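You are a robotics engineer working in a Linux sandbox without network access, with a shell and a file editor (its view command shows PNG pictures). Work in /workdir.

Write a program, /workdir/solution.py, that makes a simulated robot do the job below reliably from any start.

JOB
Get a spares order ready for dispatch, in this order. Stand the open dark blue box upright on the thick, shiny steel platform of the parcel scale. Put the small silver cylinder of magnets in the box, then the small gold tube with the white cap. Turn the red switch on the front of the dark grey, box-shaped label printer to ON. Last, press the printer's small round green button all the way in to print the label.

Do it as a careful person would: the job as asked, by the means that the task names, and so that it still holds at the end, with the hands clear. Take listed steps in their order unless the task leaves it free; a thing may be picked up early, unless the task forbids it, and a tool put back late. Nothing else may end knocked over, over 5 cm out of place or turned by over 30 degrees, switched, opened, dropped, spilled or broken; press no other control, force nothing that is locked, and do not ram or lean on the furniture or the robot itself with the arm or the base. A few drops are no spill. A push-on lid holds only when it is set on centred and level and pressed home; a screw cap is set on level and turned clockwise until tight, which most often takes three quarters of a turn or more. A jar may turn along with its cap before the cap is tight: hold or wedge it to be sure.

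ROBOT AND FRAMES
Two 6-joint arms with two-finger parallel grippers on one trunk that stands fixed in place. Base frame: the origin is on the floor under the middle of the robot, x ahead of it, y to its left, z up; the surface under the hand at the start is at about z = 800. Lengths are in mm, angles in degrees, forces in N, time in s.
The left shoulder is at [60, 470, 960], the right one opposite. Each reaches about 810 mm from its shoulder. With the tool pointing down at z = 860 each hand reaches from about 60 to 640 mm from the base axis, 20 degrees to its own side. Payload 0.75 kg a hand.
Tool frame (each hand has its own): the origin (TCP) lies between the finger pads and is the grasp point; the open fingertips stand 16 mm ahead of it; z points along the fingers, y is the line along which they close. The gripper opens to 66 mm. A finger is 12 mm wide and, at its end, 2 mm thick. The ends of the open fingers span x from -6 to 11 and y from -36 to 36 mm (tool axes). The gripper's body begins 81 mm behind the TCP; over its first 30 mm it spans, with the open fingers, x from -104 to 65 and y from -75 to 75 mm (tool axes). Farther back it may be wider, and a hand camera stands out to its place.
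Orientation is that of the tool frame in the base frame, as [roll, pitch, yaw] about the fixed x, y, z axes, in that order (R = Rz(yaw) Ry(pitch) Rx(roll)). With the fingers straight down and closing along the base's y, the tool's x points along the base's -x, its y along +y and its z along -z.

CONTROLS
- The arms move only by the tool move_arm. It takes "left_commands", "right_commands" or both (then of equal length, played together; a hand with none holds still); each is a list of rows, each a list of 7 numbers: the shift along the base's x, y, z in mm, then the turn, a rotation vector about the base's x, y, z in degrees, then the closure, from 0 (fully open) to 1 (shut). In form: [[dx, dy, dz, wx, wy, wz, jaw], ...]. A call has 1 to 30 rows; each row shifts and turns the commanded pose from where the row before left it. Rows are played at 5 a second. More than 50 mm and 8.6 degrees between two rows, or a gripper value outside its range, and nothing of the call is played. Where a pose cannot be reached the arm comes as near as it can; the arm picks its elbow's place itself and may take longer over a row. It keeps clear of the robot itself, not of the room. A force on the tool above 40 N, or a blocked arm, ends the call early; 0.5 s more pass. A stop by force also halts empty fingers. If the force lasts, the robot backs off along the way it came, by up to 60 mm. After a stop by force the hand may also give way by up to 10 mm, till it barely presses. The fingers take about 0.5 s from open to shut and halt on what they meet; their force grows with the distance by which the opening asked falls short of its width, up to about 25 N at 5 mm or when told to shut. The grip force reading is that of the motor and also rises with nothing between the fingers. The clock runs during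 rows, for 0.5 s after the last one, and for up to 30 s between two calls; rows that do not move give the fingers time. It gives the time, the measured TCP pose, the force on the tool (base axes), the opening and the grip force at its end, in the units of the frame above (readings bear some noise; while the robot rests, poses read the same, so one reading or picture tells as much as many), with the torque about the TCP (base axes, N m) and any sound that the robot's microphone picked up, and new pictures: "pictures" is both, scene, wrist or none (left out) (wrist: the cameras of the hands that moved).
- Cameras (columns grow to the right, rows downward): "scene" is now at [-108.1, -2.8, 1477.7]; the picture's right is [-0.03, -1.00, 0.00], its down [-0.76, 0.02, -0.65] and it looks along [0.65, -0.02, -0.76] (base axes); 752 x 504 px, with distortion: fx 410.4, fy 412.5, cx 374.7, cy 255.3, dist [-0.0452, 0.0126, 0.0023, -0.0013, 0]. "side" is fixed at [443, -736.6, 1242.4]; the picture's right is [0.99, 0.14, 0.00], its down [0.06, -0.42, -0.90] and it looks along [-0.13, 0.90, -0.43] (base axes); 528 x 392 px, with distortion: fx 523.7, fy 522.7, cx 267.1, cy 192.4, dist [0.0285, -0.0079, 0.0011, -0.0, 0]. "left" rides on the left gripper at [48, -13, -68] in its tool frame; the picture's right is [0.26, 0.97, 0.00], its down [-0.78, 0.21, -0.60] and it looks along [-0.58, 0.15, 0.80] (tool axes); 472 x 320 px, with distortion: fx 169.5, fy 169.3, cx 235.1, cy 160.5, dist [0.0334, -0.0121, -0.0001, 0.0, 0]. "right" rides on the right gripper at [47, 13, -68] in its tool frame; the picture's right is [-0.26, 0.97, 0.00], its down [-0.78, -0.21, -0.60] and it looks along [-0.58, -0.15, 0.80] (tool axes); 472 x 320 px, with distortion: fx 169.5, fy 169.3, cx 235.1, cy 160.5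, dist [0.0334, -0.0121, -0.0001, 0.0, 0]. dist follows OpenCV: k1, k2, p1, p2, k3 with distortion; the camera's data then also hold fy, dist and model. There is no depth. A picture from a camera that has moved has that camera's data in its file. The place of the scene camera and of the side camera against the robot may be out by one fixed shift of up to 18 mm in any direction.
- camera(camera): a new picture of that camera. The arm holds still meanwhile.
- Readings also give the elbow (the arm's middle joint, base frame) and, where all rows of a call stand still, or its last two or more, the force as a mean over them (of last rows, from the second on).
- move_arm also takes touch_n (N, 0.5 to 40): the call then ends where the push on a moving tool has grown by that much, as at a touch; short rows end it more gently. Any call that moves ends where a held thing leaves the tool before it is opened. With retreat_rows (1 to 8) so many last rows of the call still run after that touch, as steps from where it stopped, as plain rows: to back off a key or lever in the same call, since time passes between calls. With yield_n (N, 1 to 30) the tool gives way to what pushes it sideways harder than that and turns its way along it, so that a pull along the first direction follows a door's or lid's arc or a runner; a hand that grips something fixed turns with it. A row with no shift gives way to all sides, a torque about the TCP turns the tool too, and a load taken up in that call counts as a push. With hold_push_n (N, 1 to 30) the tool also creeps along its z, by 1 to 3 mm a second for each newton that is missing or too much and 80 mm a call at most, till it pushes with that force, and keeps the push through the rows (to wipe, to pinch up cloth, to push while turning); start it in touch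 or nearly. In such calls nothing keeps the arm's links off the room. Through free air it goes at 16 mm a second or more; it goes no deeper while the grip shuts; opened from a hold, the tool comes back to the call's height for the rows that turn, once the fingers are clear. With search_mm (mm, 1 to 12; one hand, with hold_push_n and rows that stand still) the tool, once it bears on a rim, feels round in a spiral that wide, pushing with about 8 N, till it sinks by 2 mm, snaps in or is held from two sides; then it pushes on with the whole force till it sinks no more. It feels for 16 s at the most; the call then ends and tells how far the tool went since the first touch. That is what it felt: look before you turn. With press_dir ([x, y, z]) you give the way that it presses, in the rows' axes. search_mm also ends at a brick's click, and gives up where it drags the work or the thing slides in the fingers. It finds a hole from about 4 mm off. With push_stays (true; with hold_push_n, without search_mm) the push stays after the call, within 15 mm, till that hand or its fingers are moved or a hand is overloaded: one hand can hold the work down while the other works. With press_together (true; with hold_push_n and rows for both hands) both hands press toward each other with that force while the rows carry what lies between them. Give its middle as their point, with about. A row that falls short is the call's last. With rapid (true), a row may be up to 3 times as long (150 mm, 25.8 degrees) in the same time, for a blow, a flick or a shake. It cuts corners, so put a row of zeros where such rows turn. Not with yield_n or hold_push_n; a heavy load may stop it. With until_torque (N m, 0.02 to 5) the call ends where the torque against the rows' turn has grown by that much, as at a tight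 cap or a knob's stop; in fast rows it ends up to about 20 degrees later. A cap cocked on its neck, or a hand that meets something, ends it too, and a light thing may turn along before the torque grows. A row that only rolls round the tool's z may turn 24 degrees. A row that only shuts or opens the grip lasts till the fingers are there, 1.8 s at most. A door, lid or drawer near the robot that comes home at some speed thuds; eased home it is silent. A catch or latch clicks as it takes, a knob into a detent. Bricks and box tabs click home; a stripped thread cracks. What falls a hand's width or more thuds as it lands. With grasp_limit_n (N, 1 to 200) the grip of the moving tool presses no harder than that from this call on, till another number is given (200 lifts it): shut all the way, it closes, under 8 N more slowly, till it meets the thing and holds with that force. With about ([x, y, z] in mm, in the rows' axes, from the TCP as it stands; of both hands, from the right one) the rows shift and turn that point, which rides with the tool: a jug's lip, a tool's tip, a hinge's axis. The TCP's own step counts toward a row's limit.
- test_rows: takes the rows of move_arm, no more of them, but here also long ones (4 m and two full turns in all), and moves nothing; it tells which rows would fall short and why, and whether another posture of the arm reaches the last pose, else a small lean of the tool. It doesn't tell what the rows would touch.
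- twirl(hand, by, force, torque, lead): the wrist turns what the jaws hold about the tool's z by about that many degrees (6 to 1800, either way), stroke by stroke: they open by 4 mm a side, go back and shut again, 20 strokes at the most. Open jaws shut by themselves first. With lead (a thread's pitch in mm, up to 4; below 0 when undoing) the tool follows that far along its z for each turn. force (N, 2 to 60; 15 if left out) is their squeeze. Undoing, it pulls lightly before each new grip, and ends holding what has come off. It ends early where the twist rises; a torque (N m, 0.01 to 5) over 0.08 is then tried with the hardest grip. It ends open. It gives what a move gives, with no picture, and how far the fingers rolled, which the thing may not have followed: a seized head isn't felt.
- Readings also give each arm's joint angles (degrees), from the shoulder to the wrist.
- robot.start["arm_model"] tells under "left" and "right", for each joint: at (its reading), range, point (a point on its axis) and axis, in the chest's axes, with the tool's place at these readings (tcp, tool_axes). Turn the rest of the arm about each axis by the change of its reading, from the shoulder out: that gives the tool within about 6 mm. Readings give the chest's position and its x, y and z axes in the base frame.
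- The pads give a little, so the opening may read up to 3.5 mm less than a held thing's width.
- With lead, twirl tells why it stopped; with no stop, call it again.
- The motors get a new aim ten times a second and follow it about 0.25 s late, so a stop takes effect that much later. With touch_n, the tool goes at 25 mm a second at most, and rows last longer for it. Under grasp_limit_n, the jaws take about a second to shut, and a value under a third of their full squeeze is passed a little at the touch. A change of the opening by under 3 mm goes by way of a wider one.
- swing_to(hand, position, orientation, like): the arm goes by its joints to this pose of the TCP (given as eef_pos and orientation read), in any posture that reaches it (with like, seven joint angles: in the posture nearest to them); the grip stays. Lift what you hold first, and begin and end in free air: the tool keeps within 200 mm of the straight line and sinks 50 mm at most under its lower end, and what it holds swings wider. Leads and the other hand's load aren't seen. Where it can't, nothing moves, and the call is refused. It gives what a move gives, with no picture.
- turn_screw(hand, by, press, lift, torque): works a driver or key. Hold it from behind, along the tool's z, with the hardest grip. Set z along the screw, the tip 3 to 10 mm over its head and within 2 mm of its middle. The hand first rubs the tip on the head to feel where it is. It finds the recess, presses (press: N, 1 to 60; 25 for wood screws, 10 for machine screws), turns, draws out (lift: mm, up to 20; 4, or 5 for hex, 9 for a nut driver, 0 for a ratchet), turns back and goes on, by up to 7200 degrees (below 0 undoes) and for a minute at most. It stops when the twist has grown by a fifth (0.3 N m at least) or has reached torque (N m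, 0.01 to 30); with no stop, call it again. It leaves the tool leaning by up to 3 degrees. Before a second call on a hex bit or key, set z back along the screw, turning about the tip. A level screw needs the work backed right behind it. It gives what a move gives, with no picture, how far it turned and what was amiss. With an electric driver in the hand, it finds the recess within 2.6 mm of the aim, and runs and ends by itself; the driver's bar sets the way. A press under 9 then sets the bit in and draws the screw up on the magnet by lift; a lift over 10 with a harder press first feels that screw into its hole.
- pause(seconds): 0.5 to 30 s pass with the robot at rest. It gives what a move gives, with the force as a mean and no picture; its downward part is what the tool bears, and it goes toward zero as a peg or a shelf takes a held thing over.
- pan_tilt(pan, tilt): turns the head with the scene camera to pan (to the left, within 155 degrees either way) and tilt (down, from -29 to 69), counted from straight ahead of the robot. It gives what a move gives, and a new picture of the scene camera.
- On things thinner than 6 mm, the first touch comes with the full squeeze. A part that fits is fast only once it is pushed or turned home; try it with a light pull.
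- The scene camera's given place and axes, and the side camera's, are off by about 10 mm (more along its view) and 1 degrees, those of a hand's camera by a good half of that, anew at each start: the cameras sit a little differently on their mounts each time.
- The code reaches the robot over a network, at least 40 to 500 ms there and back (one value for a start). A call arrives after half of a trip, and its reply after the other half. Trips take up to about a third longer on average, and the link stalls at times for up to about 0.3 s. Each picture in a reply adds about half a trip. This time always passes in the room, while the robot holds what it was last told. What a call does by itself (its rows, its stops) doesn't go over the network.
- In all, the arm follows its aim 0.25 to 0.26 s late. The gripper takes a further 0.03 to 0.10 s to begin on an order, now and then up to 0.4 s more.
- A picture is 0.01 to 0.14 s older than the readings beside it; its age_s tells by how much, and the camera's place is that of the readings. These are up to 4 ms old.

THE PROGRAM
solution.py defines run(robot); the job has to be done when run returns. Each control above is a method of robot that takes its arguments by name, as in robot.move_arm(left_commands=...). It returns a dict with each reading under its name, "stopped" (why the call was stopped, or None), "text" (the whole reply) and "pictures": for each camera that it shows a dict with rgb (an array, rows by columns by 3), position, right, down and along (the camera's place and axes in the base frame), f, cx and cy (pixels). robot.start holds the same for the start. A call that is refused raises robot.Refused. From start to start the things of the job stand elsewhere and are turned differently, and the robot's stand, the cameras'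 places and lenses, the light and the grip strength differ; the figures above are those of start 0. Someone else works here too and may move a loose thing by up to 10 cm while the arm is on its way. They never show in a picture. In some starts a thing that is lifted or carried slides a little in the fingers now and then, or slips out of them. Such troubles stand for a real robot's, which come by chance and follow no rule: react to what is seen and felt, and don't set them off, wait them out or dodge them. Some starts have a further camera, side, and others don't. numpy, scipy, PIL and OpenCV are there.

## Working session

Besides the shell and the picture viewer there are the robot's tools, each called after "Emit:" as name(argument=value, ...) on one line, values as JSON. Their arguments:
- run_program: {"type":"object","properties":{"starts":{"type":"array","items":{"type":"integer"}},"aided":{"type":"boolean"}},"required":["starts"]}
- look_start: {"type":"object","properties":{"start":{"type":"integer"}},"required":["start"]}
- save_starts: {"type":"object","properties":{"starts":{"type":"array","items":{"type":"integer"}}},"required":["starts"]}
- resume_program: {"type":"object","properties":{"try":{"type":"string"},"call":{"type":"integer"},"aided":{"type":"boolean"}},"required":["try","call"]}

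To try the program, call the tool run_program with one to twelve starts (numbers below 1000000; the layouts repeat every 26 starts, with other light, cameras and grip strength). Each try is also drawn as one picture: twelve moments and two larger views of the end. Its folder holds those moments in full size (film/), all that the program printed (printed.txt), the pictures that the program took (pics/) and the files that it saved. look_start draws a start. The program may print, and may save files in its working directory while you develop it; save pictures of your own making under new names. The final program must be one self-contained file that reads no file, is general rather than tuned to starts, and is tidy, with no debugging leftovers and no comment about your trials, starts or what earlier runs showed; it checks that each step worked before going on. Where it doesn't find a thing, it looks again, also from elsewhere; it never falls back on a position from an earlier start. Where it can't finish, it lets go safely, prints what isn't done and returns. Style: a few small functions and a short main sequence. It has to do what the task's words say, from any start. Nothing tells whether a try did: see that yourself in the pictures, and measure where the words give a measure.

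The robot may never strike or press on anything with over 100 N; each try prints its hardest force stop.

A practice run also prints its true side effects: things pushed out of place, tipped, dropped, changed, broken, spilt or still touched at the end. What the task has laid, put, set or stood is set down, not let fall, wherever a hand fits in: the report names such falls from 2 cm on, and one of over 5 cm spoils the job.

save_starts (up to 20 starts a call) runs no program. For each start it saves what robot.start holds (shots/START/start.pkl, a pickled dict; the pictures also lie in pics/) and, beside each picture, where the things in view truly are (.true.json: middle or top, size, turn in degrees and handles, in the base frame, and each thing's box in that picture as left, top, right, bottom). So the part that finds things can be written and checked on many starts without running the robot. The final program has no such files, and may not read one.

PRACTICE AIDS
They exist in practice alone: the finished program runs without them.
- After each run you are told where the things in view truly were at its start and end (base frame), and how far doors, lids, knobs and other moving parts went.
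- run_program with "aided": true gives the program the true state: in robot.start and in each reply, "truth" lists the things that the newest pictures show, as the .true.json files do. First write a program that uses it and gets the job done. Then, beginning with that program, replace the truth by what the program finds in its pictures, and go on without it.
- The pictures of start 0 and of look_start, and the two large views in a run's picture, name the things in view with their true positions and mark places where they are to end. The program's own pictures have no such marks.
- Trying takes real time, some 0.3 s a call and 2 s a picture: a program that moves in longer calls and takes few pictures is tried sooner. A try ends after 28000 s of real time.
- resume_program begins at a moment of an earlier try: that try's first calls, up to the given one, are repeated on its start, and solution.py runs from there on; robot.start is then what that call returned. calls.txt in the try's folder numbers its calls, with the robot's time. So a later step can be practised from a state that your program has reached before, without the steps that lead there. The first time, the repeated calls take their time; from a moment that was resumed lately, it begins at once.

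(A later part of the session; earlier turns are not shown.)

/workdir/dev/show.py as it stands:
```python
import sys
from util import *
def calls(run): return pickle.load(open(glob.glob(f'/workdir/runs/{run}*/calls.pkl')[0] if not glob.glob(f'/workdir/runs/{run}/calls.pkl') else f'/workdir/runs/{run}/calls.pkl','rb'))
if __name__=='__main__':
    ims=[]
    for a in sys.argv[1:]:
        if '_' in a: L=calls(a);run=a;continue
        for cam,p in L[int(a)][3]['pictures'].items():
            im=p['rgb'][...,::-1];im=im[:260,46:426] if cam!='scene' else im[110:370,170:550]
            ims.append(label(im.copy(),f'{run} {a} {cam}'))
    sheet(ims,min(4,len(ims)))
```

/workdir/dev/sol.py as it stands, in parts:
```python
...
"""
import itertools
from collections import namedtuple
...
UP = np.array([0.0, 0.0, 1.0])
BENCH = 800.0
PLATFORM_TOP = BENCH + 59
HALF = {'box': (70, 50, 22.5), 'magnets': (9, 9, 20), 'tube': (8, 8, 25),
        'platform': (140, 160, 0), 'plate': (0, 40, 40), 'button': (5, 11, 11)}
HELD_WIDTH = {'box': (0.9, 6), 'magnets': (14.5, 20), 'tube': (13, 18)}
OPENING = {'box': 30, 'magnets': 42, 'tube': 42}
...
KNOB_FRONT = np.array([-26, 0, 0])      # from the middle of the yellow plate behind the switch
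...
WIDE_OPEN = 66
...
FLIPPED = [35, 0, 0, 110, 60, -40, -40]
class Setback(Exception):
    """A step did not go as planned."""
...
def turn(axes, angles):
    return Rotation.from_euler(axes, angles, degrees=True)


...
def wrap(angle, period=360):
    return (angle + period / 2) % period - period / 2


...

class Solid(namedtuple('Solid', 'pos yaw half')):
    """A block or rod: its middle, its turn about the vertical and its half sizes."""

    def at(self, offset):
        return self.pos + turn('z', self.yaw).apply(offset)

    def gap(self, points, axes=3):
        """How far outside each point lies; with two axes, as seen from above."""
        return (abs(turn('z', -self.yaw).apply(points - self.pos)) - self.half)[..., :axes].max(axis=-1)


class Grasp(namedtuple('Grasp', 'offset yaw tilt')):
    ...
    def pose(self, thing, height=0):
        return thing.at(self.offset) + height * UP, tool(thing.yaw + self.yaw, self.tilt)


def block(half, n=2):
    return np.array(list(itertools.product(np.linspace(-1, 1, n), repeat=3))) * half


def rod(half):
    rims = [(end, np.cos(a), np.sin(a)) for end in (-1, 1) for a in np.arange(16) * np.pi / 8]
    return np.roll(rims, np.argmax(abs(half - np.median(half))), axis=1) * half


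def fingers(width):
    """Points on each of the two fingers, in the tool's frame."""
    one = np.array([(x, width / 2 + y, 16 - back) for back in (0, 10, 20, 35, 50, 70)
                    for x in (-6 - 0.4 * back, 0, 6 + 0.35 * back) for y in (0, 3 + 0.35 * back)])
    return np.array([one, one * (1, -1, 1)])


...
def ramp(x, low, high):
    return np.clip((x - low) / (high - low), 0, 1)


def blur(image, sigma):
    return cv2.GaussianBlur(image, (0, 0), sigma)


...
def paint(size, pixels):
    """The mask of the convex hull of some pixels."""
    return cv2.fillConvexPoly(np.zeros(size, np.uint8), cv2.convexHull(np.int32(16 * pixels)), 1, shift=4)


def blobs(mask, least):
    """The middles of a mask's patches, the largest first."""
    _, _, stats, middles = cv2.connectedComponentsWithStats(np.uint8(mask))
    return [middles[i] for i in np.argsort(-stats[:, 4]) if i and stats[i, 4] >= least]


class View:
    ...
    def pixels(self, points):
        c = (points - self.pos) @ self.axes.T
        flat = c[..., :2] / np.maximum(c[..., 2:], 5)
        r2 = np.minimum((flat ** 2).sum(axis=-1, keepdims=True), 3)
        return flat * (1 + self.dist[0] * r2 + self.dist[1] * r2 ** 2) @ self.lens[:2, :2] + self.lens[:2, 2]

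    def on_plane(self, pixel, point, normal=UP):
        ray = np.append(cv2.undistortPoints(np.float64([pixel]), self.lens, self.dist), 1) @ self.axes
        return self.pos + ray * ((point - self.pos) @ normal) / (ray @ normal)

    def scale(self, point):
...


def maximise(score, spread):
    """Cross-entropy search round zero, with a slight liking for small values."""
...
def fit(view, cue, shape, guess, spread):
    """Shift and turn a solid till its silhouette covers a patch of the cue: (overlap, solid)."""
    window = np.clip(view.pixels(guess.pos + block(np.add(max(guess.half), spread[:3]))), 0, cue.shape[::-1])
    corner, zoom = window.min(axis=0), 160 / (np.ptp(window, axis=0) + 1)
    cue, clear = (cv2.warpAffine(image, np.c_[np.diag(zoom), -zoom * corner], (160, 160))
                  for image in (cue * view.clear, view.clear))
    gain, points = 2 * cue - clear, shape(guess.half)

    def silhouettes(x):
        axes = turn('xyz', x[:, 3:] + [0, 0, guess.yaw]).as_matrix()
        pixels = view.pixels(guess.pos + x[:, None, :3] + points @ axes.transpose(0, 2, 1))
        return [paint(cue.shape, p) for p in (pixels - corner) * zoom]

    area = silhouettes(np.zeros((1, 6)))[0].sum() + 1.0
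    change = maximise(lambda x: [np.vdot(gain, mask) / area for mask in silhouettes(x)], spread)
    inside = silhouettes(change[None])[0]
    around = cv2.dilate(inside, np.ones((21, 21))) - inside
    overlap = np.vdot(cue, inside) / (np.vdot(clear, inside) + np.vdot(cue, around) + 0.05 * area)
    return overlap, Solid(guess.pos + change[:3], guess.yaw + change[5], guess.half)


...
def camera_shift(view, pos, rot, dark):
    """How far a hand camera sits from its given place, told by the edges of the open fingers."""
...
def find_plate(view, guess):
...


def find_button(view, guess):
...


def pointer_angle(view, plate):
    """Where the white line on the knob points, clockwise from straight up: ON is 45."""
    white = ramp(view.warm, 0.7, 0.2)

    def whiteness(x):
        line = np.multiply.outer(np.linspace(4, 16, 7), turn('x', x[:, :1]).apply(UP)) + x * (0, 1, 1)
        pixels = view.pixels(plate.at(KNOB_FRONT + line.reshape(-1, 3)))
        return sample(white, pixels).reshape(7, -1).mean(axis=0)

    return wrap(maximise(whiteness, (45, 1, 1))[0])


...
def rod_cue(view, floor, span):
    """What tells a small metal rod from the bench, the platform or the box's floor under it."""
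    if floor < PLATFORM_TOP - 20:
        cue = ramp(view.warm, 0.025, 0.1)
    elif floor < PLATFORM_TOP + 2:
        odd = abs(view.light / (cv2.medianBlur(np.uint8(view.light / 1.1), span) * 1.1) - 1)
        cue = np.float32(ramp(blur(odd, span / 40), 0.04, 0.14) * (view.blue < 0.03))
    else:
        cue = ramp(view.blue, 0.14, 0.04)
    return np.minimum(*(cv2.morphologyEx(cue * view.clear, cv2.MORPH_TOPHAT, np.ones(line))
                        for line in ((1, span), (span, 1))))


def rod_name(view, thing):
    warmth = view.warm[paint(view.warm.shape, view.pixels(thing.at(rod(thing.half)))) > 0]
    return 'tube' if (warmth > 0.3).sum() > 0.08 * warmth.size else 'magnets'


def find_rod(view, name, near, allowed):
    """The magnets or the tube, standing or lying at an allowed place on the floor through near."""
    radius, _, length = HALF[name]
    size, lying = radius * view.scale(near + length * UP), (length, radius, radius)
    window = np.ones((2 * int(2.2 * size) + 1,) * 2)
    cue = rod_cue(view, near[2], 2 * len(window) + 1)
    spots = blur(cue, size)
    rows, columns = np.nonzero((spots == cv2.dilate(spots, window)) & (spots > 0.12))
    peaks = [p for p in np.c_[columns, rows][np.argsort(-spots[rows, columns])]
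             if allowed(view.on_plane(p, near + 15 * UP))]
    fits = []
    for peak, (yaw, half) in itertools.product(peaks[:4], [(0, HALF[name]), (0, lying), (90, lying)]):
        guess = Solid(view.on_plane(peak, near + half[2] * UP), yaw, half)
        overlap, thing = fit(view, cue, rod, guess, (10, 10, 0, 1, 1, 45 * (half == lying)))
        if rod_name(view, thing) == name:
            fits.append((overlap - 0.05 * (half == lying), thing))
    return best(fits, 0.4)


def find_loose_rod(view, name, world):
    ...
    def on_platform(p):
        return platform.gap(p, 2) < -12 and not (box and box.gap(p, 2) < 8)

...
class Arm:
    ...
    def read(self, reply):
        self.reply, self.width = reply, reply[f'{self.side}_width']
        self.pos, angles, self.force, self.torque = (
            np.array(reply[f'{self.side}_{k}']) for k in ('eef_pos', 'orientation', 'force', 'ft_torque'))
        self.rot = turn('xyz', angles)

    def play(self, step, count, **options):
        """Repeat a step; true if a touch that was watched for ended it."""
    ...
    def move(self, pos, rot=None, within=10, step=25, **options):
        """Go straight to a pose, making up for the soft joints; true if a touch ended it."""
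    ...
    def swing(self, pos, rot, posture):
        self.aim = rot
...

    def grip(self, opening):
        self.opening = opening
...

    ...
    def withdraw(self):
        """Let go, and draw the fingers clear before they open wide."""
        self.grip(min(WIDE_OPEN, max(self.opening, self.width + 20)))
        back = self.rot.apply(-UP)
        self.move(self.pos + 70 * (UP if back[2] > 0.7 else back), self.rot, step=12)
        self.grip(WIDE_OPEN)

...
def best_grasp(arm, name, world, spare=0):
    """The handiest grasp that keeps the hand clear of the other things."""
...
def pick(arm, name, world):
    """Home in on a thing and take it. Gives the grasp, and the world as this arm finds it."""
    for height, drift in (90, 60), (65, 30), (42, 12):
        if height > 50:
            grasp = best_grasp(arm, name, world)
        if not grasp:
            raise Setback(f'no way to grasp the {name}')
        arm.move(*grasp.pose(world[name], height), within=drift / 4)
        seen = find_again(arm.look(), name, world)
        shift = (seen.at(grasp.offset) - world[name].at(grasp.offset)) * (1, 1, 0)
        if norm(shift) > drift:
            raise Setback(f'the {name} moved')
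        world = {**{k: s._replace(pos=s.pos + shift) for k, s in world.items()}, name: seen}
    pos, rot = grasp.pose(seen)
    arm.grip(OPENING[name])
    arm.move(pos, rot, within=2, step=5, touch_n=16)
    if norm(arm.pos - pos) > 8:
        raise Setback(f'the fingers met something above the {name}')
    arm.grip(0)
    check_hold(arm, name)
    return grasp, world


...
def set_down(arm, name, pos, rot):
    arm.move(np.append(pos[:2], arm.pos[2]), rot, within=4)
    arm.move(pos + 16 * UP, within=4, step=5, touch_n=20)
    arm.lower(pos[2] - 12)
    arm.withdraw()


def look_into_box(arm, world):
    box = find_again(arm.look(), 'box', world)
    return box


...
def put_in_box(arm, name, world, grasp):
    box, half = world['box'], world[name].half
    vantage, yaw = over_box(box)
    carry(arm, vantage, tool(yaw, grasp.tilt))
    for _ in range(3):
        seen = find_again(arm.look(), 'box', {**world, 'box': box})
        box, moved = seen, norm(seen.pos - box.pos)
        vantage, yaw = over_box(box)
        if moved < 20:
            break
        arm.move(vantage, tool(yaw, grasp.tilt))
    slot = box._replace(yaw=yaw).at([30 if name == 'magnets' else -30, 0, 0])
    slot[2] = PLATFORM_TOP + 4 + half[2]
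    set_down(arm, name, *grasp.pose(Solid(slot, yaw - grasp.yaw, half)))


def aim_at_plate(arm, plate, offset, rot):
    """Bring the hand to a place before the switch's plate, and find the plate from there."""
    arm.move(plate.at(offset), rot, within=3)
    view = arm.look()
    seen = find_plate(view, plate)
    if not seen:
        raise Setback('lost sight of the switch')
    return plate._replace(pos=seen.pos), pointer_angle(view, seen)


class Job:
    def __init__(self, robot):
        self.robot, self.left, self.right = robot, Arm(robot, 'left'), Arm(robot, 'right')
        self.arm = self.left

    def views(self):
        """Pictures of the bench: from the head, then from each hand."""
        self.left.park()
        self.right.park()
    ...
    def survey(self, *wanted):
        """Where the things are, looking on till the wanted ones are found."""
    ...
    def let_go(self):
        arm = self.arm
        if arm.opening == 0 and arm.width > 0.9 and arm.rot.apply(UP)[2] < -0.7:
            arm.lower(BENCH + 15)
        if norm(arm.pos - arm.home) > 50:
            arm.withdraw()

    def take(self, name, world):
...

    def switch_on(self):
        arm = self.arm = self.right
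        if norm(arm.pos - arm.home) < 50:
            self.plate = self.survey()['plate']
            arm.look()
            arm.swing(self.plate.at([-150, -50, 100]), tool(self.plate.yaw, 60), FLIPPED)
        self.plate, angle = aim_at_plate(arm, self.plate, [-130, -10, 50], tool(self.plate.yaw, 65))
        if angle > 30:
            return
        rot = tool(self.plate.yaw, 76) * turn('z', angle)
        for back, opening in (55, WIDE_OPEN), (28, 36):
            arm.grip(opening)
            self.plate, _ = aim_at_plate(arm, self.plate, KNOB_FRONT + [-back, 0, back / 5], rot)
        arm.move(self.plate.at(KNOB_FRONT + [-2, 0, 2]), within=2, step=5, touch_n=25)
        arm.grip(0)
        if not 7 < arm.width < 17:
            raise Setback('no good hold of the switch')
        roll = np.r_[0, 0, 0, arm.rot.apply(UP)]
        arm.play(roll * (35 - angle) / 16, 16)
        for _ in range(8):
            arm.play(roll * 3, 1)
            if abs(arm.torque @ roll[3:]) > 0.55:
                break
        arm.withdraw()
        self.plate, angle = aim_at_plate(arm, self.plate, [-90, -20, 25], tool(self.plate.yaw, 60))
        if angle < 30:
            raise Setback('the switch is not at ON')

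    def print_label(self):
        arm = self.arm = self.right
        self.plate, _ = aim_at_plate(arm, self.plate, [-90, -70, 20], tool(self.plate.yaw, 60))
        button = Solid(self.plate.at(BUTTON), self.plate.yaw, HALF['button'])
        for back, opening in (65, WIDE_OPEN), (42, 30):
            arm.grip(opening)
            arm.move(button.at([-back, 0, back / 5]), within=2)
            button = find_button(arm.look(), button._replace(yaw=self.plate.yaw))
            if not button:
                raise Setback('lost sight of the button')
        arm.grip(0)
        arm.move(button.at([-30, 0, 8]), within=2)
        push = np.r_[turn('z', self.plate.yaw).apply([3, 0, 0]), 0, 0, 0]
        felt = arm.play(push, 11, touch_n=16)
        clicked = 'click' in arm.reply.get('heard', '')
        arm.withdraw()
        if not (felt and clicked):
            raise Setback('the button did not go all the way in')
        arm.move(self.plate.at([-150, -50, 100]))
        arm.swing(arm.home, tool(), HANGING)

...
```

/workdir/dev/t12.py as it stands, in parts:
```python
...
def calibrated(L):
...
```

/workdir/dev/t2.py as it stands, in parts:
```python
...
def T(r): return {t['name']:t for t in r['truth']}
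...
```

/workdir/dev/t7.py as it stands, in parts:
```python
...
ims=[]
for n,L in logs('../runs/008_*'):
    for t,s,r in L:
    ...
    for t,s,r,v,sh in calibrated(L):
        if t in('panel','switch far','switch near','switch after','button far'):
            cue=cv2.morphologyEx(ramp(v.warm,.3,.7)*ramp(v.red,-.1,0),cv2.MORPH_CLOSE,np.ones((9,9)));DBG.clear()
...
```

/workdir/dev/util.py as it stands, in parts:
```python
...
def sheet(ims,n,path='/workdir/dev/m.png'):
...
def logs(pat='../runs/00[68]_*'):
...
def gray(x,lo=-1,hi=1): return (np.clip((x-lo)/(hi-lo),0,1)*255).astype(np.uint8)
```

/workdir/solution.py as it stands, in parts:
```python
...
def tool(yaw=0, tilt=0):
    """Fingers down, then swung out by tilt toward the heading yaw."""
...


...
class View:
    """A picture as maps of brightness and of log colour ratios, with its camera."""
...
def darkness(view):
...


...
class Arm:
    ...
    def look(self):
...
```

```bash
cd /workdir/dev; cat > ed.py <<'E'
import re
class Ed:
    def __init__(s,f='/workdir/dev/sol.py'): s.f=f;s.s=open(f).read()
    def sub(s,a,b):
        assert s.s.count(a)==1,(s.s.count(a),a);s.s=s.s.replace(a,b)
    def fn(s,name,new):
        m=re.search(r'^( *)def '+name+r'\(.*\n(?:\1 .*\n|\n(?=\n*\1 ))*',s.s,re.M);assert m,name
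        s.s=s.s[:m.start()]+new.lstrip('\n')+(s.s[m.end():] if new else s.s[m.end():].lstrip('\n'))
    def save(s):
        open(s.f,'w').write(s.s);compile(s.s,'x','exec');open('/workdir/solution.py','w').write(s.s+open('/workdir/dev/harness.py').read())
E
python - <<'E'
from ed import *
e=Ed()
e.fn('rod_name','''
def looks_like(view, name, thing):
    """Gold tells the tube from the magnets."""
    gold = (view.red - view.blue)[paint(view.red.shape, view.pixels(thing.at(rod(thing.half)))) > 0]
    return (gold > 0.22).sum() > 0.04 * gold.size if name == 'tube' else (gold > 0.34).sum() < 0.04 * gold.size
''')
e.sub('''        if rod_name(view, thing) == name:
            fits.append((overlap - 0.05 * (half == lying), thing))''','''        if looks_like(view, name, thing):
            fits.append((overlap + (half == lying) * (0.02 if size > 6 else -0.06), thing))''')
e.sub('''        cue = ramp(view.blue, 0.14, 0.04)
''','''        cue = cv2.morphologyEx(ramp(view.blue, 0.14, 0.04), cv2.MORPH_TOPHAT, np.ones((span, span)))
''')
e.sub('''        return platform.gap(p, 2) < -12 and not (box and box.gap(p, 2) < 8)''','''        sight = np.linspace(p, view.on_plane(view.pixels(p), (PLATFORM_TOP + 55) * UP), 5)
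        return platform.gap(p, 2) < -12 and not (box and box.gap(sight, 2).min() < 8)''')
e.fn('lower','''
    def lower(self, pos, stage):
        """Sink to pos by short stages, or till the hand or its load is felt to land."""
        for _ in range(int((self.pos[2] - pos[2]) / stage) + 12):
            height = self.pos[2]
            self.move(np.append(pos[:2], max(pos[2], height - stage)), within=np.inf)
            if norm(self.pos - pos) < 2 or (height - self.pos[2] < stage / 2 and self.force[2] > 13):
                break
''')
e.sub('''        self.grip(min(WIDE_OPEN, max(self.opening, self.width + 20)))
''','''        self.grip(self.opening or min(WIDE_OPEN, self.width + 20))
''')
e.sub('''        if height > 50:
            grasp = best_grasp(arm, name, world)
''','''        grasp, expected = best_grasp(arm, name, world), world[name]
''')
e.sub('''    pos, rot = grasp.pose(seen)
    arm.grip(OPENING[name])
    arm.move(pos, rot, within=2, step=5, touch_n=16)
    if norm(arm.pos - pos) > 8:''','''    if seen.half != expected.half:
        raise Setback(f'unsure whether the {name} stands or lies')
    pos, arm.aim = grasp.pose(seen)
    arm.grip(OPENING[name])
    arm.lower(pos, 8)
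    if norm(arm.pos - pos) > 7:''')
e.sub('''    arm.move(pos + 16 * UP, within=4, step=5, touch_n=20)
    arm.lower(pos[2] - 12)''','''    arm.lower(pos + 16 * UP, 10)
    arm.lower(pos - 10 * UP, 4)''')
e.sub('arm.lower(BENCH + 15)','arm.lower(np.append(arm.pos[:2], BENCH + 15), 6)')
e.fn('look_into_box','')
e.sub('''        arm.move(self.plate.at(KNOB_FRONT + [-2, 0, 2]), within=2, step=5, touch_n=25)
        arm.grip(0)
        if not 7 < arm.width < 17:''','''        for back in 6, 9, 12:
            arm.grip(36)
            arm.move(self.plate.at(KNOB_FRONT + [-back, 0, 2]), within=1.5, step=5)
            arm.grip(0)
            if arm.width < 17:
                break
        if not 7 < arm.width < 17:''')
e.sub('(55, WIDE_OPEN), (28, 36)','(65, WIDE_OPEN), (32, 36)')
e.sub('''        felt = arm.play(push, 11, touch_n=16)
        clicked = 'click' in arm.reply.get('heard', '')
''','''        felt = clicked = False
        for _ in range(5):
            felt = arm.play(push, 6, touch_n=14)
            clicked |= 'click' in arm.reply.get('heard', '')
            if felt and clicked:
                break
''')
e.save()
E
grep -n "swing" ../runs/009_start12/calls.txt; sed -n 199,203p ../runs/009_start12/calls.txt; cat > skip.py <<'E'
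Job.stand_box = lambda s: None
Job.pack = lambda s, n: None
E
cat skip.py >> ../solution.py
```

```text
204:204 411.1 s swing_to
199 396.8 s move_arm
200 398.5 s move_arm
201 402.3 s move_arm
202 403.8 s pan_tilt
203 407.2 s move_arm
```

Emit:
resume_program(try="runs/009_start12", call=201)

```text
start 12: the program ran to its end; ended at 403 s after 0 calls; force stops 2, the hardest at 44 N; side effects: none; picture: runs/010_start12/film.png
truly, at the start (base frame, mm): box base middle [473.0, -59.0, 822.0], turned -12.0 degrees; parcel scale platform top [600.0, 250.0, 859.0], turned -90.0 degrees; magnet stack middle [456.0, -248.0, 820.0], turned -49.0 degrees; eyelet refill tube middle [348.0, 106.0, 825.0], turned 61.0 degrees; label printer power switch middle [637.0, -168.0, 875.0], turned to 0.0 degrees (shut 0.0, open 90.0); label printer print button middle [640.0, -290.0, 860.0], slid to -0.0 (shut 0.0, open 5.0); parcel scale pan middle [600.0, 250.0, 854.0], slid to 1.2 (shut -2.0, open 10.0); parcel scale middle [628.0, 250.0, 1000.0], turned -90.0 degrees; parcel scale tare button middle [755.0, 150.0, 1159.0], slid to -0.0 (shut 0.0, open 5.0)
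truly, at the end (base frame, mm): box base middle [528.0, 252.0, 883.0], turned -89.0 degrees; parcel scale platform top [600.0, 250.0, 859.0], turned -90.0 degrees; magnet stack middle [527.0, 220.0, 872.0], turned 1.0 degrees; eyelet refill tube middle [529.0, 282.0, 888.0], turned 17.0 degrees; label printer power switch middle [637.0, -168.0, 875.0], turned to 0.0 degrees (shut 0.0, open 90.0); label printer print button middle [640.0, -290.0, 860.0], slid to -0.0 (shut 0.0, open 5.0); sample carton middle [480.0, 720.0, 875.0], turned -88.0 degrees; parcel scale pan middle [600.0, 250.0, 854.0], slid to 1.4 (shut -2.0, open 10.0); dispatch bench labels drawer middle [491.0, 400.0, 681.0], slid to 0.0 (shut 0.0, open 328.0); parcel scale middle [628.0, 250.0, 1000.0], turned -90.0 degrees
truly, parts that move: label printer power switch turns from 0 (shut) to 90 (open) degrees: 0 at the start, 0 to 0 on the way, 0 at the end; label printer print button slides from 0 (shut) to 5 (open) mm: -0 at the start, -0 to -0 on the way, -0 at the end; parcel scale pan slides from -2 (shut) to 10 (open) mm: 1.2 at the start, 1.2 to 2.2 on the way, 1.4 at the end; parcel scale tare button slides from 0 (shut) to 5 (open) mm: -0 at the start, -0 to -0 on the way, -0 at the end; dispatch bench labels drawer slides from 0 (shut) to 328 (open) mm: 0 at the start, 0 to 0 on the way, 0 at the end; label printer lid turns from 0 (shut) to 100 (open) degrees: -0 at the start, -0 to -0 on the way, -0 at the end; parcel scale power switch turns from 0 (shut) to 90 (open) degrees: 0 at the start, 0 to 0 on the way, 0 at the end
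Traceback (most recent call last):
  File "solution.py", line 786, in run
    try: _run(_Robot(robot))
         ~~~~^^^^^^^^^^^^^^^
  File "solution.py", line 733, in run
    job = Job(robot)
  File "solution.py", line 578, in __init__
    self.robot, self.left, self.right = robot, Arm(robot, 'left'), Arm(robot, 'right')
                                               ~~~^^^^^^^^^^^^^^^
  File "solution.py", line 342, in __init__
    self.dark = darkness(View(robot.start['pictures'][side]))
                              ~~~~~~~~~~~~~~~~~~~~~~~^^^^^^
KeyError: 'left'
```

```bash
cd /workdir/dev; python - <<'E'
from ed import *
e=Ed()
e.sub('''        self.dark = darkness(View(robot.start['pictures'][side]))
        self.read(robot.start)
        self.aim = self.rot
''','''        self.aim, self.dark, self.shift = tool(), 1.0, np.zeros(3)
        self.look()
''')
e.save()
E
cat skip.py >> ../solution.py
```

```text
(no output)
```

Emit:
resume_program(try="runs/009_start12", call=201)

```text
start 12: the program ran to its end; ended at 518 s after 74 calls; force stops 0; side effects: none; picture: runs/011_start12/film.png
truly, at the start (base frame, mm): box base middle [473.0, -59.0, 822.0], turned -12.0 degrees; parcel scale platform top [600.0, 250.0, 859.0], turned -90.0 degrees; magnet stack middle [456.0, -248.0, 820.0], turned -49.0 degrees; eyelet refill tube middle [348.0, 106.0, 825.0], turned 61.0 degrees; label printer power switch middle [637.0, -168.0, 875.0], turned to 0.0 degrees (shut 0.0, open 90.0); label printer print button middle [640.0, -290.0, 860.0], slid to -0.0 (shut 0.0, open 5.0); parcel scale pan middle [600.0, 250.0, 854.0], slid to 1.2 (shut -2.0, open 10.0); parcel scale middle [628.0, 250.0, 1000.0], turned -90.0 degrees; parcel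 scale tare button middle [755.0, 150.0, 1159.0], slid to -0.0 (shut 0.0, open 5.0)
truly, at the end (base frame, mm): box base middle [528.0, 252.0, 883.0], turned -89.0 degrees; parcel scale platform top [600.0, 250.0, 859.0], turned -90.0 degrees; magnet stack middle [527.0, 220.0, 872.0], turned 1.0 degrees; eyelet refill tube middle [529.0, 282.0, 888.0], turned 17.0 degrees; label printer power switch middle [637.0, -168.0, 875.0], turned to 90.0 degrees (shut 0.0, open 90.0); label printer print button middle [640.0, -290.0, 860.0], slid to -0.0 (shut 0.0, open 5.0); sample carton middle [480.0, 720.0, 875.0], turned -88.0 degrees; parcel scale pan middle [600.0, 250.0, 854.0], slid to 1.4 (shut -2.0, open 10.0); dispatch bench labels drawer middle [491.0, 400.0, 681.0], slid to 0.0 (shut 0.0, open 328.0); parcel scale middle [628.0, 250.0, 1000.0], turned -90.0 degrees
truly, parts that move: label printer power switch turns from 0 (shut) to 90 (open) degrees: 0 at the start, 0 to 90 on the way, 90 at the end; label printer print button slides from 0 (shut) to 5 (open) mm: -0 at the start, -0 to 5 on the way, -0 at the end; parcel scale pan slides from -2 (shut) to 10 (open) mm: 1.2 at the start, 1.2 to 1.4 on the way, 1.4 at the end; parcel scale tare button slides from 0 (shut) to 5 (open) mm: -0 at the start, -0 to -0 on the way, -0 at the end; dispatch bench labels drawer slides from 0 (shut) to 328 (open) mm: 0 at the start, 0 to 0 on the way, 0 at the end; label printer lid turns from 0 (shut) to 100 (open) degrees: -0 at the start, -0 to -0 on the way, -0 at the end; code scanner power switch turns from 0 (shut) to 90 (open) degrees: 0 at the start, 0 to 0 on the way, 0 at the end
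The order is packed and its label printed.
```

```bash
cd /workdir; f(){ sed 's/  */ /g; s/\[ /[/g; s/R\[[^]]*\]//g; s/S([^)]*)) *->/->/; s/{[^}]*}//' | cut -c1-170; }; grep -v -E "camera_shift|find_plate|survey|grip right 66" runs/011_start12/out.txt | awk '/swing/{p=1} p' | head -48 | f
```

```text
[5] swing right [471.6 -206.6 975. ]  [35, 0, 0, 110, 60, -40, -40] -> None | [472.4 -206.8 974.1] F[2.4 -0.4 3.6] w65.6
[8] move right [490.3 -166. 925. ]   -> False | [492.4 -164.1 925.1] F[-1.1 -0.7 2.4] w65.6
[9] fit S([619.9 -151.8 875. ] 2 (0, 40, 40)) 25 30 30 4 3 3 -> 0.91 S([646.4 -183.2 859.7] 1 (0, 40, 40)) 
[9] pointer_angle -> -42.80 
[11] move right [555.5 -186.1 872.7]   -> False | [552.9 -186.8 871.7] F[-10.8 -8.9 7. ] w65.6
[12] fit S([646.4 -183.2 859.7] 2 (0, 40, 40)) 25 30 30 4 3 3 -> 0.89 S([660.2 -189.7 863.6] 1 (0, 40, 40)) 
[12] pointer_angle -> -40.98 
[13] grip right 36 -> None | [554.6 -187.3 872.2] F[-9. -6.9 6.6] w35.4
[14] move right [602.2 -191.6 870. ]   -> False | [601.5 -193.7 869.2] F[-13.2 -8.4 6.1] w35.4
[15] fit S([660.2 -189.7 863.6] 2 (0, 40, 40)) 25 30 30 4 3 3 -> 0.91 S([665.4 -186.3 866.6] 2 (0, 40, 40)) 
[15] pointer_angle -> -38.33 
[16] grip right 36 -> None | [603. -193.1 869.5] F[-11.4 -7.2 5.6] w35.4
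[18] move right [633.4 -187.3 868.6]  -> False | [633.2 -187. 868.3] F[-14.5 -9.4 6.5] w35.4
[19] grip right 0 -> None | [634.9 -189.6 870.7] F[-16.8 -8.8 6.9] w24.5
[20] grip right 36 -> None | [634.6 -188.3 869. ] F[-10.5 -6.6 4.9] w35.4
[28] move right [630.4 -187.4 868.6]  -> False | [631.2 -186. 868.5] F[4.6 3. -5.1] w35.4
[29] grip right 0 -> None | [630.5 -185.4 867.6] F[6. 2.4 -0.7] w12.9
[30] play right [0. 0. 0. 4.7 0.2 -1.2] 16 -> False | [628.9 -182.4 867.2] F[0.4 0.7 -1.1] w10.5 T[-23. -54. 34.]  j[60.7, -41.8, -8.8] []
[31] play right [0. 0. 0. 2.9 0.1 -0.7] 1 -> False | [629. -182.2 867.2] F[1.3 2.1 -2.3] w10.5 T[-25. -71. 27.]  j[60.9, -41.7, -6.0] []
[32] play right [0. 0. 0. 2.9 0.1 -0.7] 1 -> False | [629. -182. 867.2] F[3.1 5.8 -2.7] w10.9 T[-18. -72. 28.]  j[61.0, -41.6, -3.0] []
[33] play right [0. 0. 0. 2.9 0.1 -0.7] 1 -> False | [629. -181.9 867.3] F[3.6 6. -2.4] w10.9 T[-20. -66. 28.]  j[61.1, -41.5, 0.1] []
[34] play right [0. 0. 0. 2.9 0.1 -0.7] 1 -> False | [628.9 -181.8 867.5] F[3.8 5.9 -1.9] w11.2 T[-12. -64. 28.]  j[61.2, -41.4, 3.1] []
[35] play right [0. 0. 0. 2.9 0.1 -0.7] 1 -> False | [628.8 -181.7 867.6] F[1.9 3.8 -2. ] w11.2 T[-20. -70. 32.]  j[61.4, -41.3, 5.6] []
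[36] play right [0. 0. 0. 2.9 0.1 -0.7] 1 -> False | [628.8 -181.5 867.7] F[3.6 6. -3. ] w11.2 T[-14. -63. 21.]  j[61.5, -41.3, 8.8] click []
[37] play right [0. 0. 0. 2.9 0.1 -0.7] 1 -> False | [628.8 -181.5 867.8] F[2. 4.3 -1.4] w11.6 T[-51. -48. 31.]  j[61.6, -41.2, 10.4] []
[38] grip right 31.60 -> None | [630.6 -187.6 866.3] F[1.6 1.8 -6.6] w31.3
[39] move right [563.7 -186.7 886.7]   -> False | [568.2 -187.2 888.6] F[13. 10.6 -9.6] w31.3
[48] move right [576.1 -209.2 891.6]   -> False | [576.3 -208.4 889.4] F[2.6 2.8 1.9] w66.0
[49] fit S([665.4 -186.3 866.6] 2 (0, 40, 40)) 25 30 30 4 3 3 -> 0.92 S([658.2 -182.8 870.7] 2 (0, 40, 40)) 
[49] pointer_angle -> 51.45 
[51] move right [570.5 -255.7 890.7]   -> False | [570.6 -256.8 889.7] F[10.4 7.1 -8.9] w66.0
[52] fit S([658.2 -182.8 870.7] 2 (0, 40, 40)) 25 30 30 4 3 3 -> 0.87 S([663. -184.2 875.5] 0 (0, 40, 40)) 
[52] pointer_angle -> 22.46 
[59] move right [590. -308.6 873.5]  -> False | [590.2 -308. 872.3] F[-9.2 -4.7 2.5] w66.0
[60] fit S([654.9 -306.5 860.5] 2 (5, 11, 11)) 2 15 15 0.10 2 2 -> 0.85 S([641. -304.7 853.9] 1 (5, 11, 11)) 
[60] find_button -> S([641. -304.7 853.9] 1 (5, 11, 11)) 
[61] grip right 30 -> None | [591.1 -307.9 873.4] F[-4.8 -3.9 3. ] w29.9
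[63] move right [599. -305.4 862.3]  -> False | [599.1 -303.5 862.3] F[-12.2 -4.3 6.1] w29.9
[64] fit S([641. -304.7 853.9] 2 (5, 11, 11)) 2 15 15 0.10 2 2 -> 0.89 S([637. -304.7 853.8] 3 (5, 11, 11)) 
[64] find_button -> S([637. -304.7 853.8] 3 (5, 11, 11)) 
[65] grip right 0 -> None | [599.6 -303.8 862. ] F[-11.4 -6.6 5.9] w0.0
[66] move right [607.1 -306. 861.8]  -> False | [606.8 -306.4 861.6] F[-15.1 -3.5 5. ] w0.0
[68] play right [3. 0.1 0. 0. 0. 0. ] 6  -> True | [628.8 -305.9 861.9] F[-2.2 -0.4 3.7] w0.0 T[13. 31. 6.]  j[51.9, -22.1, -39.1] click []
[69] grip right 20.00 -> None | [626.5 -300.3 861.1] F[-5.8 2.7 1.1] w19.7
[71] move right [566. -302.9 896.2]   -> False | [566.3 -303.3 896.1] F[14.7 5.5 -7.6] w20.1
[73] move right [514.7 -239. 975.5] -> False | [513.2 -239.9 971. ] F[1.1 -1.1 -8.8] w65.6
[74] swing right [280. -423.2 1060. ]  [12, -25, 0, 113, 0, 91, 12] -> None | [282.9 -421. 1055.2] F[11.9 3.7 3.9] w65.6
```

```bash
cd /workdir/dev; cat >> show.py <<'E'
def views(run):
    import sol
    L=calls(run);dark={'left':1.,'right':1.};sh={};V={}
    for n,f,k,r in L[1:]:
        for s,p in r.get('pictures',{}).items():
            if s in dark:
                q,Q=pose(r,s)
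                if r[s+'_width']>64.5: v=sol.View(p);dark[s]=np.minimum(dark[s],sol.darkness(v));sh[s]=sol.camera_shift(v,q,Rot.from_matrix(Q),dark[s])
                V[n]=sol.View(p,sh[s],q+sol.fingers(r[s+'_width'])@Q.T)
            else: V[n]=sol.View(p)
            V[n].rgb=p['rgb'];V[n].r=r;V[n].cam=s
    return V
def draw(v,*pts,k=1,cue=None):
    im=v.rgb[...,::-1].copy() if cue is None else np.dstack([gray(cue,0,1)]*3);im[v.clear==0]=im[v.clear==0]//2+np.uint8([0,40,0])
    im=cv2.resize(im,None,fx=k,fy=k)
    for P in pts: cv2.polylines(im,[cv2.convexHull(np.int32(((v.pixels(P)+.5)*k-.5).round()))],True,(255,0,255))
    return im
E
python - <<'E'
from show import *
from sol import *
V=views('011_start12');ims=[]
for n in 12,15,49,52:
    v=V[n];s=find_plate(v,Solid(np.array([660,-186,866.]),0,HALF['plate']));c=v.pixels(s.pos)*2
    cue = cv2.morphologyEx(ramp(v.warm, 0.3, 0.7), cv2.MORPH_CLOSE, np.ones((9, 9)))
    ims.append(np.vstack([cv2.getRectSubPix(draw(v,s.at(block(s.half)),k=2,cue=q),(300,330),tuple(c)) for q in(None,cue)]))
v=V[64];s=find_button(v,Solid(np.array([641,-304,854.]),0,HALF['button']));c=v.pixels(s.pos)*2
ims.append(np.vstack([cv2.getRectSubPix(draw(v,s.at(rod(s.half)),k=2,cue=q),(300,330),tuple(c)) for q in(None,ramp(v.red, -0.2, -0.5) * ramp(v.blue, -0.08, -0.2))]))
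sheet(ims,5)
E
```

```text
(no output)
```

View /workdir/dev/m.png

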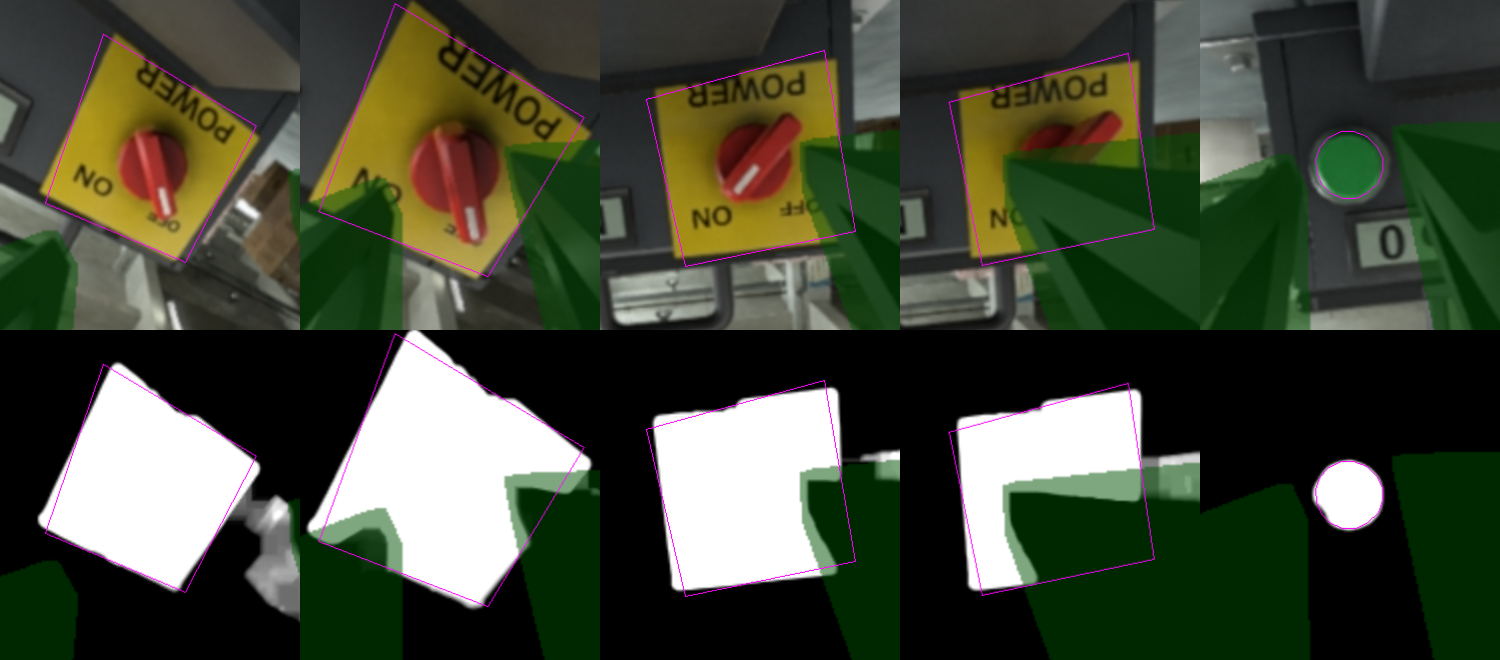

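```bash
cd /workdir/dev; cat > t13.py <<'E'
from t12 import *
from scipy.optimize import least_squares
X=[];m0=sol.maximise
def mx(*a): r=m0(*a);X.append(r);return r
sol.maximise=mx
D=[];B=[]
for n,L in logs('../runs/008_*'):
    t0=T(L[3][2]);c=np.array(t0['label printer power switch']['pivot'])
    for t,s,r,v in calibrated(L):
        if t in('panel','switch far','switch near','button far'):
            rgb=blur(np.float32(r['pictures'][s]['rgb']),.6);y=cv2.morphologyEx(np.maximum(rgb[...,0]-rgb[...,2],0),cv2.MORPH_CLOSE,np.ones((9,9)))
            cue=ramp(y/(cv2.dilate(y,np.ones((9,9)))+1),.3,.7)*cv2.morphologyEx(ramp(v.warm, 0.3, 0.7), cv2.MORPH_CLOSE, np.ones((9, 9)))
            q,b=fit(v,cue,block,Solid(c,0,(0,40,40)),(25,25,25,6,6,6));R=turn('xyz',X[-1][3:])
            b2=find_plate(v,Solid(c,0,(0,40,40)))
            g=blobs((v.red<-.35)&(v.blue<-.14),60)
            if g:
                p=R.inv().apply(v.on_plane(g[0],b.pos+R.apply([-12,0,0]),R.apply([1,0,0]))-b.pos);B.append(np.r_[p[1:],q*100,b.pos[0]-c[0],b2.pos[0]-c[0],('panel','switch far','switch near','button far').index(t)])
            if t!='button far': D.append((v,b.pos,R))
print({k:t0['label printer power switch'][k] for k in('size','centre','pivot','handles')},{k:t0['label printer print button'][k] for k in('size','centre','handles')})
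B=np.array(B)
for i in range(4): print(B[B[:,-1]==i].mean(0),B[B[:,-1]==i].std(0))
def sc(x):
    tot=0;r,d,l,w,D2,oy,oz=x+[16.5,8,19,6,26,0,0]
    for v,p,R in D[::2]:
        G=v.__dict__.setdefault('G',None)
        if G is None: G=v.G=cv2.resize((2*ramp(v.red,.3,.7)-1)*v.clear,None,fx=2,fy=2)
        f=lambda P:paint(G.shape,2*v.pixels(p+R.apply(P+[0,oy,oz]))+.5)
        m=f(rod(np.array([d/2,r,r]))-[d/2,0,0])|f(turn('x',-45).apply(block((D2/2,w,l)))-[D2/2,0,0]);tot+=cv2.mean(G,m)[0]*cv2.countNonZero(m)/v.scale(p)**2/4000
    return tot
print(m0(lambda X:np.array([sc(x) for x in X]),(2,3,2,1,3,2,2))+[16.5,8,19,6,26,0,0])
E
time python t13.py
```

```text
Traceback (most recent call last):
  File "/workdir/dev/t13.py", line 17, in <module>
    p=R.inv().apply(v.on_plane(g[0],b.pos+R.apply([-12,0,0]),R.apply([1,0,0]))-b.pos);B.append(np.r_[p[1:],q*100,b.pos[0]-c[0],b2.pos[0]-c[0],('panel','switch far','switch near','button far').index(t)])
                                                                                                                               ^^^^^^
AttributeError: 'NoneType' object has no attribute 'pos'

real	0m13.933s
user	0m12.894s
sys	0m0.520s
```

```bash
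cd /workdir/dev; sed -i 's/            g=blobs/            if not b2: print("none",n,t,q,X[-1]);continue\n            g=blobs/' t13.py; time python t13.py
```

```text
none 008_start5 button far 0.7249580067772363 [ 19.2 -34.1   9.7   1.6   0.3  -1.2]Traceback (most recent call last):
  File "/workdir/dev/t13.py", line 20, in <module>
    print({k:t0['label printer power switch'][k] for k in('size','centre','pivot','handles')},{k:t0['label printer print button'][k] for k in('size','centre','handles')})
             ~~~~~~~~~~~~~~~~~~~~~~~~~~~~~~~~^^^
KeyError: 'size'

real	0m13.255s
user	0m12.802s
sys	0m0.205s
```

```bash
cd /workdir/dev; sed -i '/^print({k:t0/d' t13.py; time python t13.py
```

```text
none 008_start5 button far 0.7249580067772363 [ 19.2 -34.1   9.7   1.6   0.3  -1.2]
[-126.9  -20.3   91.2    6.5   -2.9    0. ] [2.1 3.  0.5 3.2 3.2 0. ]
[-127.   -17.1   90.7    5.4    0.5    1. ] [4.1 2.8 0.5 5.2 5.  0. ]
[-125.6  -17.7   90.7    5.7    2.8    2. ] [3.8 3.2 0.4 5.  4.8 0. ]
[-123.7  -24.2   84.5    3.     1.1    3. ] [ 3.2  1.2  3.9 16.4 14.1  0. ]
[17.1  6.7 18.3  4.2 27.8  0.9 -0.7]
real	0m27.227s
user	0m27.027s
sys	0m0.217s
```

```bash
cd /workdir/dev; python - <<'E'
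from ed import *
e=Ed()
e.sub("'plate': (0, 40, 40)","'plate': (0, 39, 39)")
e.sub('''class Solid(namedtuple('Solid', 'pos yaw half')):
    """A block or rod: its middle, its turn about the vertical and its half sizes."""''','''class Solid(namedtuple('Solid', 'pos yaw half lean', defaults=[(0, 0)])):
    """A block or rod: its middle, turn about the vertical, half sizes and seeming roll and pitch."""''')
e.sub("guess.yaw + change[5], guess.half)","guess.yaw + change[5], guess.half, tuple(change[3:5]))")
e.sub("return wrap(maximise(whiteness, (45, 1, 1))[0])","return wrap(maximise(whiteness, (45, 1, 1))[0] - plate.lean[0])")
e.sub("return plate._replace(pos=seen.pos), pointer_angle(view, seen)","return seen._replace(yaw=plate.yaw), pointer_angle(view, seen)")
e.sub("arm.move(plate.at(offset), rot, within=3)","arm.move(plate.at(offset), rot, within=5)")
e.fn('switch_on','''
    def switch_on(self):
        arm = self.arm = self.right
        if norm(arm.pos - arm.home) < 50:
            self.plate = self.survey()['plate']
            arm.look()
            arm.swing(self.plate.at([-150, -50, 100]), tool(self.plate.yaw, 60), FLIPPED)
        for _ in range(3):
            self.plate, angle = aim_at_plate(arm, self.plate, [-120, -10, 50], tool(self.plate.yaw, 62))
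            if angle > 33:
                return
            turn_knob(arm, self.plate, angle)
        raise Setback('the switch does not turn')
''')
e.sub('''class Job:''','''def turn_knob(arm, plate, angle):
    """Pinch the knob's bar, short of its hub, and roll the hand till the knob is at its stop."""
    rot = tool(plate.yaw, 75) * turn('z', angle + plate.lean[0])
    for back, opening in (65, WIDE_OPEN), (32, 36):
        arm.grip(opening)
        plate, _ = aim_at_plate(arm, plate, KNOB_FRONT + [-back, 0, back / 5], rot)
    for back in 5, 9, 13:
        arm.move(plate.at(KNOB_FRONT + [-back, 0, 2]), within=1.5, step=5)
        arm.grip(0)
        if arm.width < 17:
            break
        arm.grip(36)
    if not 7 < arm.width < 17:
        raise Setback('no good hold of the switch')
    axis = arm.rot.apply(UP)
    arm.play(np.r_[0, 0, 0, axis] * max(2, 25 - angle) / 16, 16)
    free = arm.torque
    for _ in range(14):
        clicked = arm.clicked
        arm.play(np.r_[0, 0, 0, axis] * 3, 1)
        if clicked or (free - arm.torque) @ axis > 0.45:
            break
    arm.withdraw()


class Job:''')
e.sub("        self.rot = turn('xyz', angles)\n","        self.rot, self.clicked = turn('xyz', angles), 'click' in reply.get('heard', '')\n")
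e.sub("clicked |= 'click' in arm.reply.get('heard', '')","clicked |= arm.clicked")
e.sub('''        self.plate, _ = aim_at_plate(arm, self.plate, [-90, -70, 20], tool(self.plate.yaw, 60))
''','')
e.sub('''(65, WIDE_OPEN), (42, 30):
            arm.grip(opening)
            arm.move(button.at([-back, 0, back / 5]), within=2)''','''(85, WIDE_OPEN), (45, 30):
            arm.grip(opening)
            arm.move(button.at([-back, 0, back / 4]), tool(self.plate.yaw, 60), within=back / 15)''')
e.sub('''        if arm.opening == 0 and arm.width > 0.9 and arm.rot.apply(UP)[2] < -0.7:
            arm.lower(np.append(arm.pos[:2], BENCH + 15), 6)
        if norm(arm.pos - arm.home) > 50:
            arm.withdraw()
''','''        for _ in range(3):
            with contextlib.suppress(Setback, self.robot.Refused):
                if arm.opening == 0 and arm.width > 0.9 and arm.rot.apply(UP)[2] < -0.7:
                    arm.lower(np.append(arm.pos[:2], BENCH + 15), 6)
                if norm(arm.pos - arm.home) > 50:
                    arm.withdraw()
                return
''')
e.sub("import itertools","import contextlib\nimport itertools")
e.save()
E
```

```text
(no output)
```

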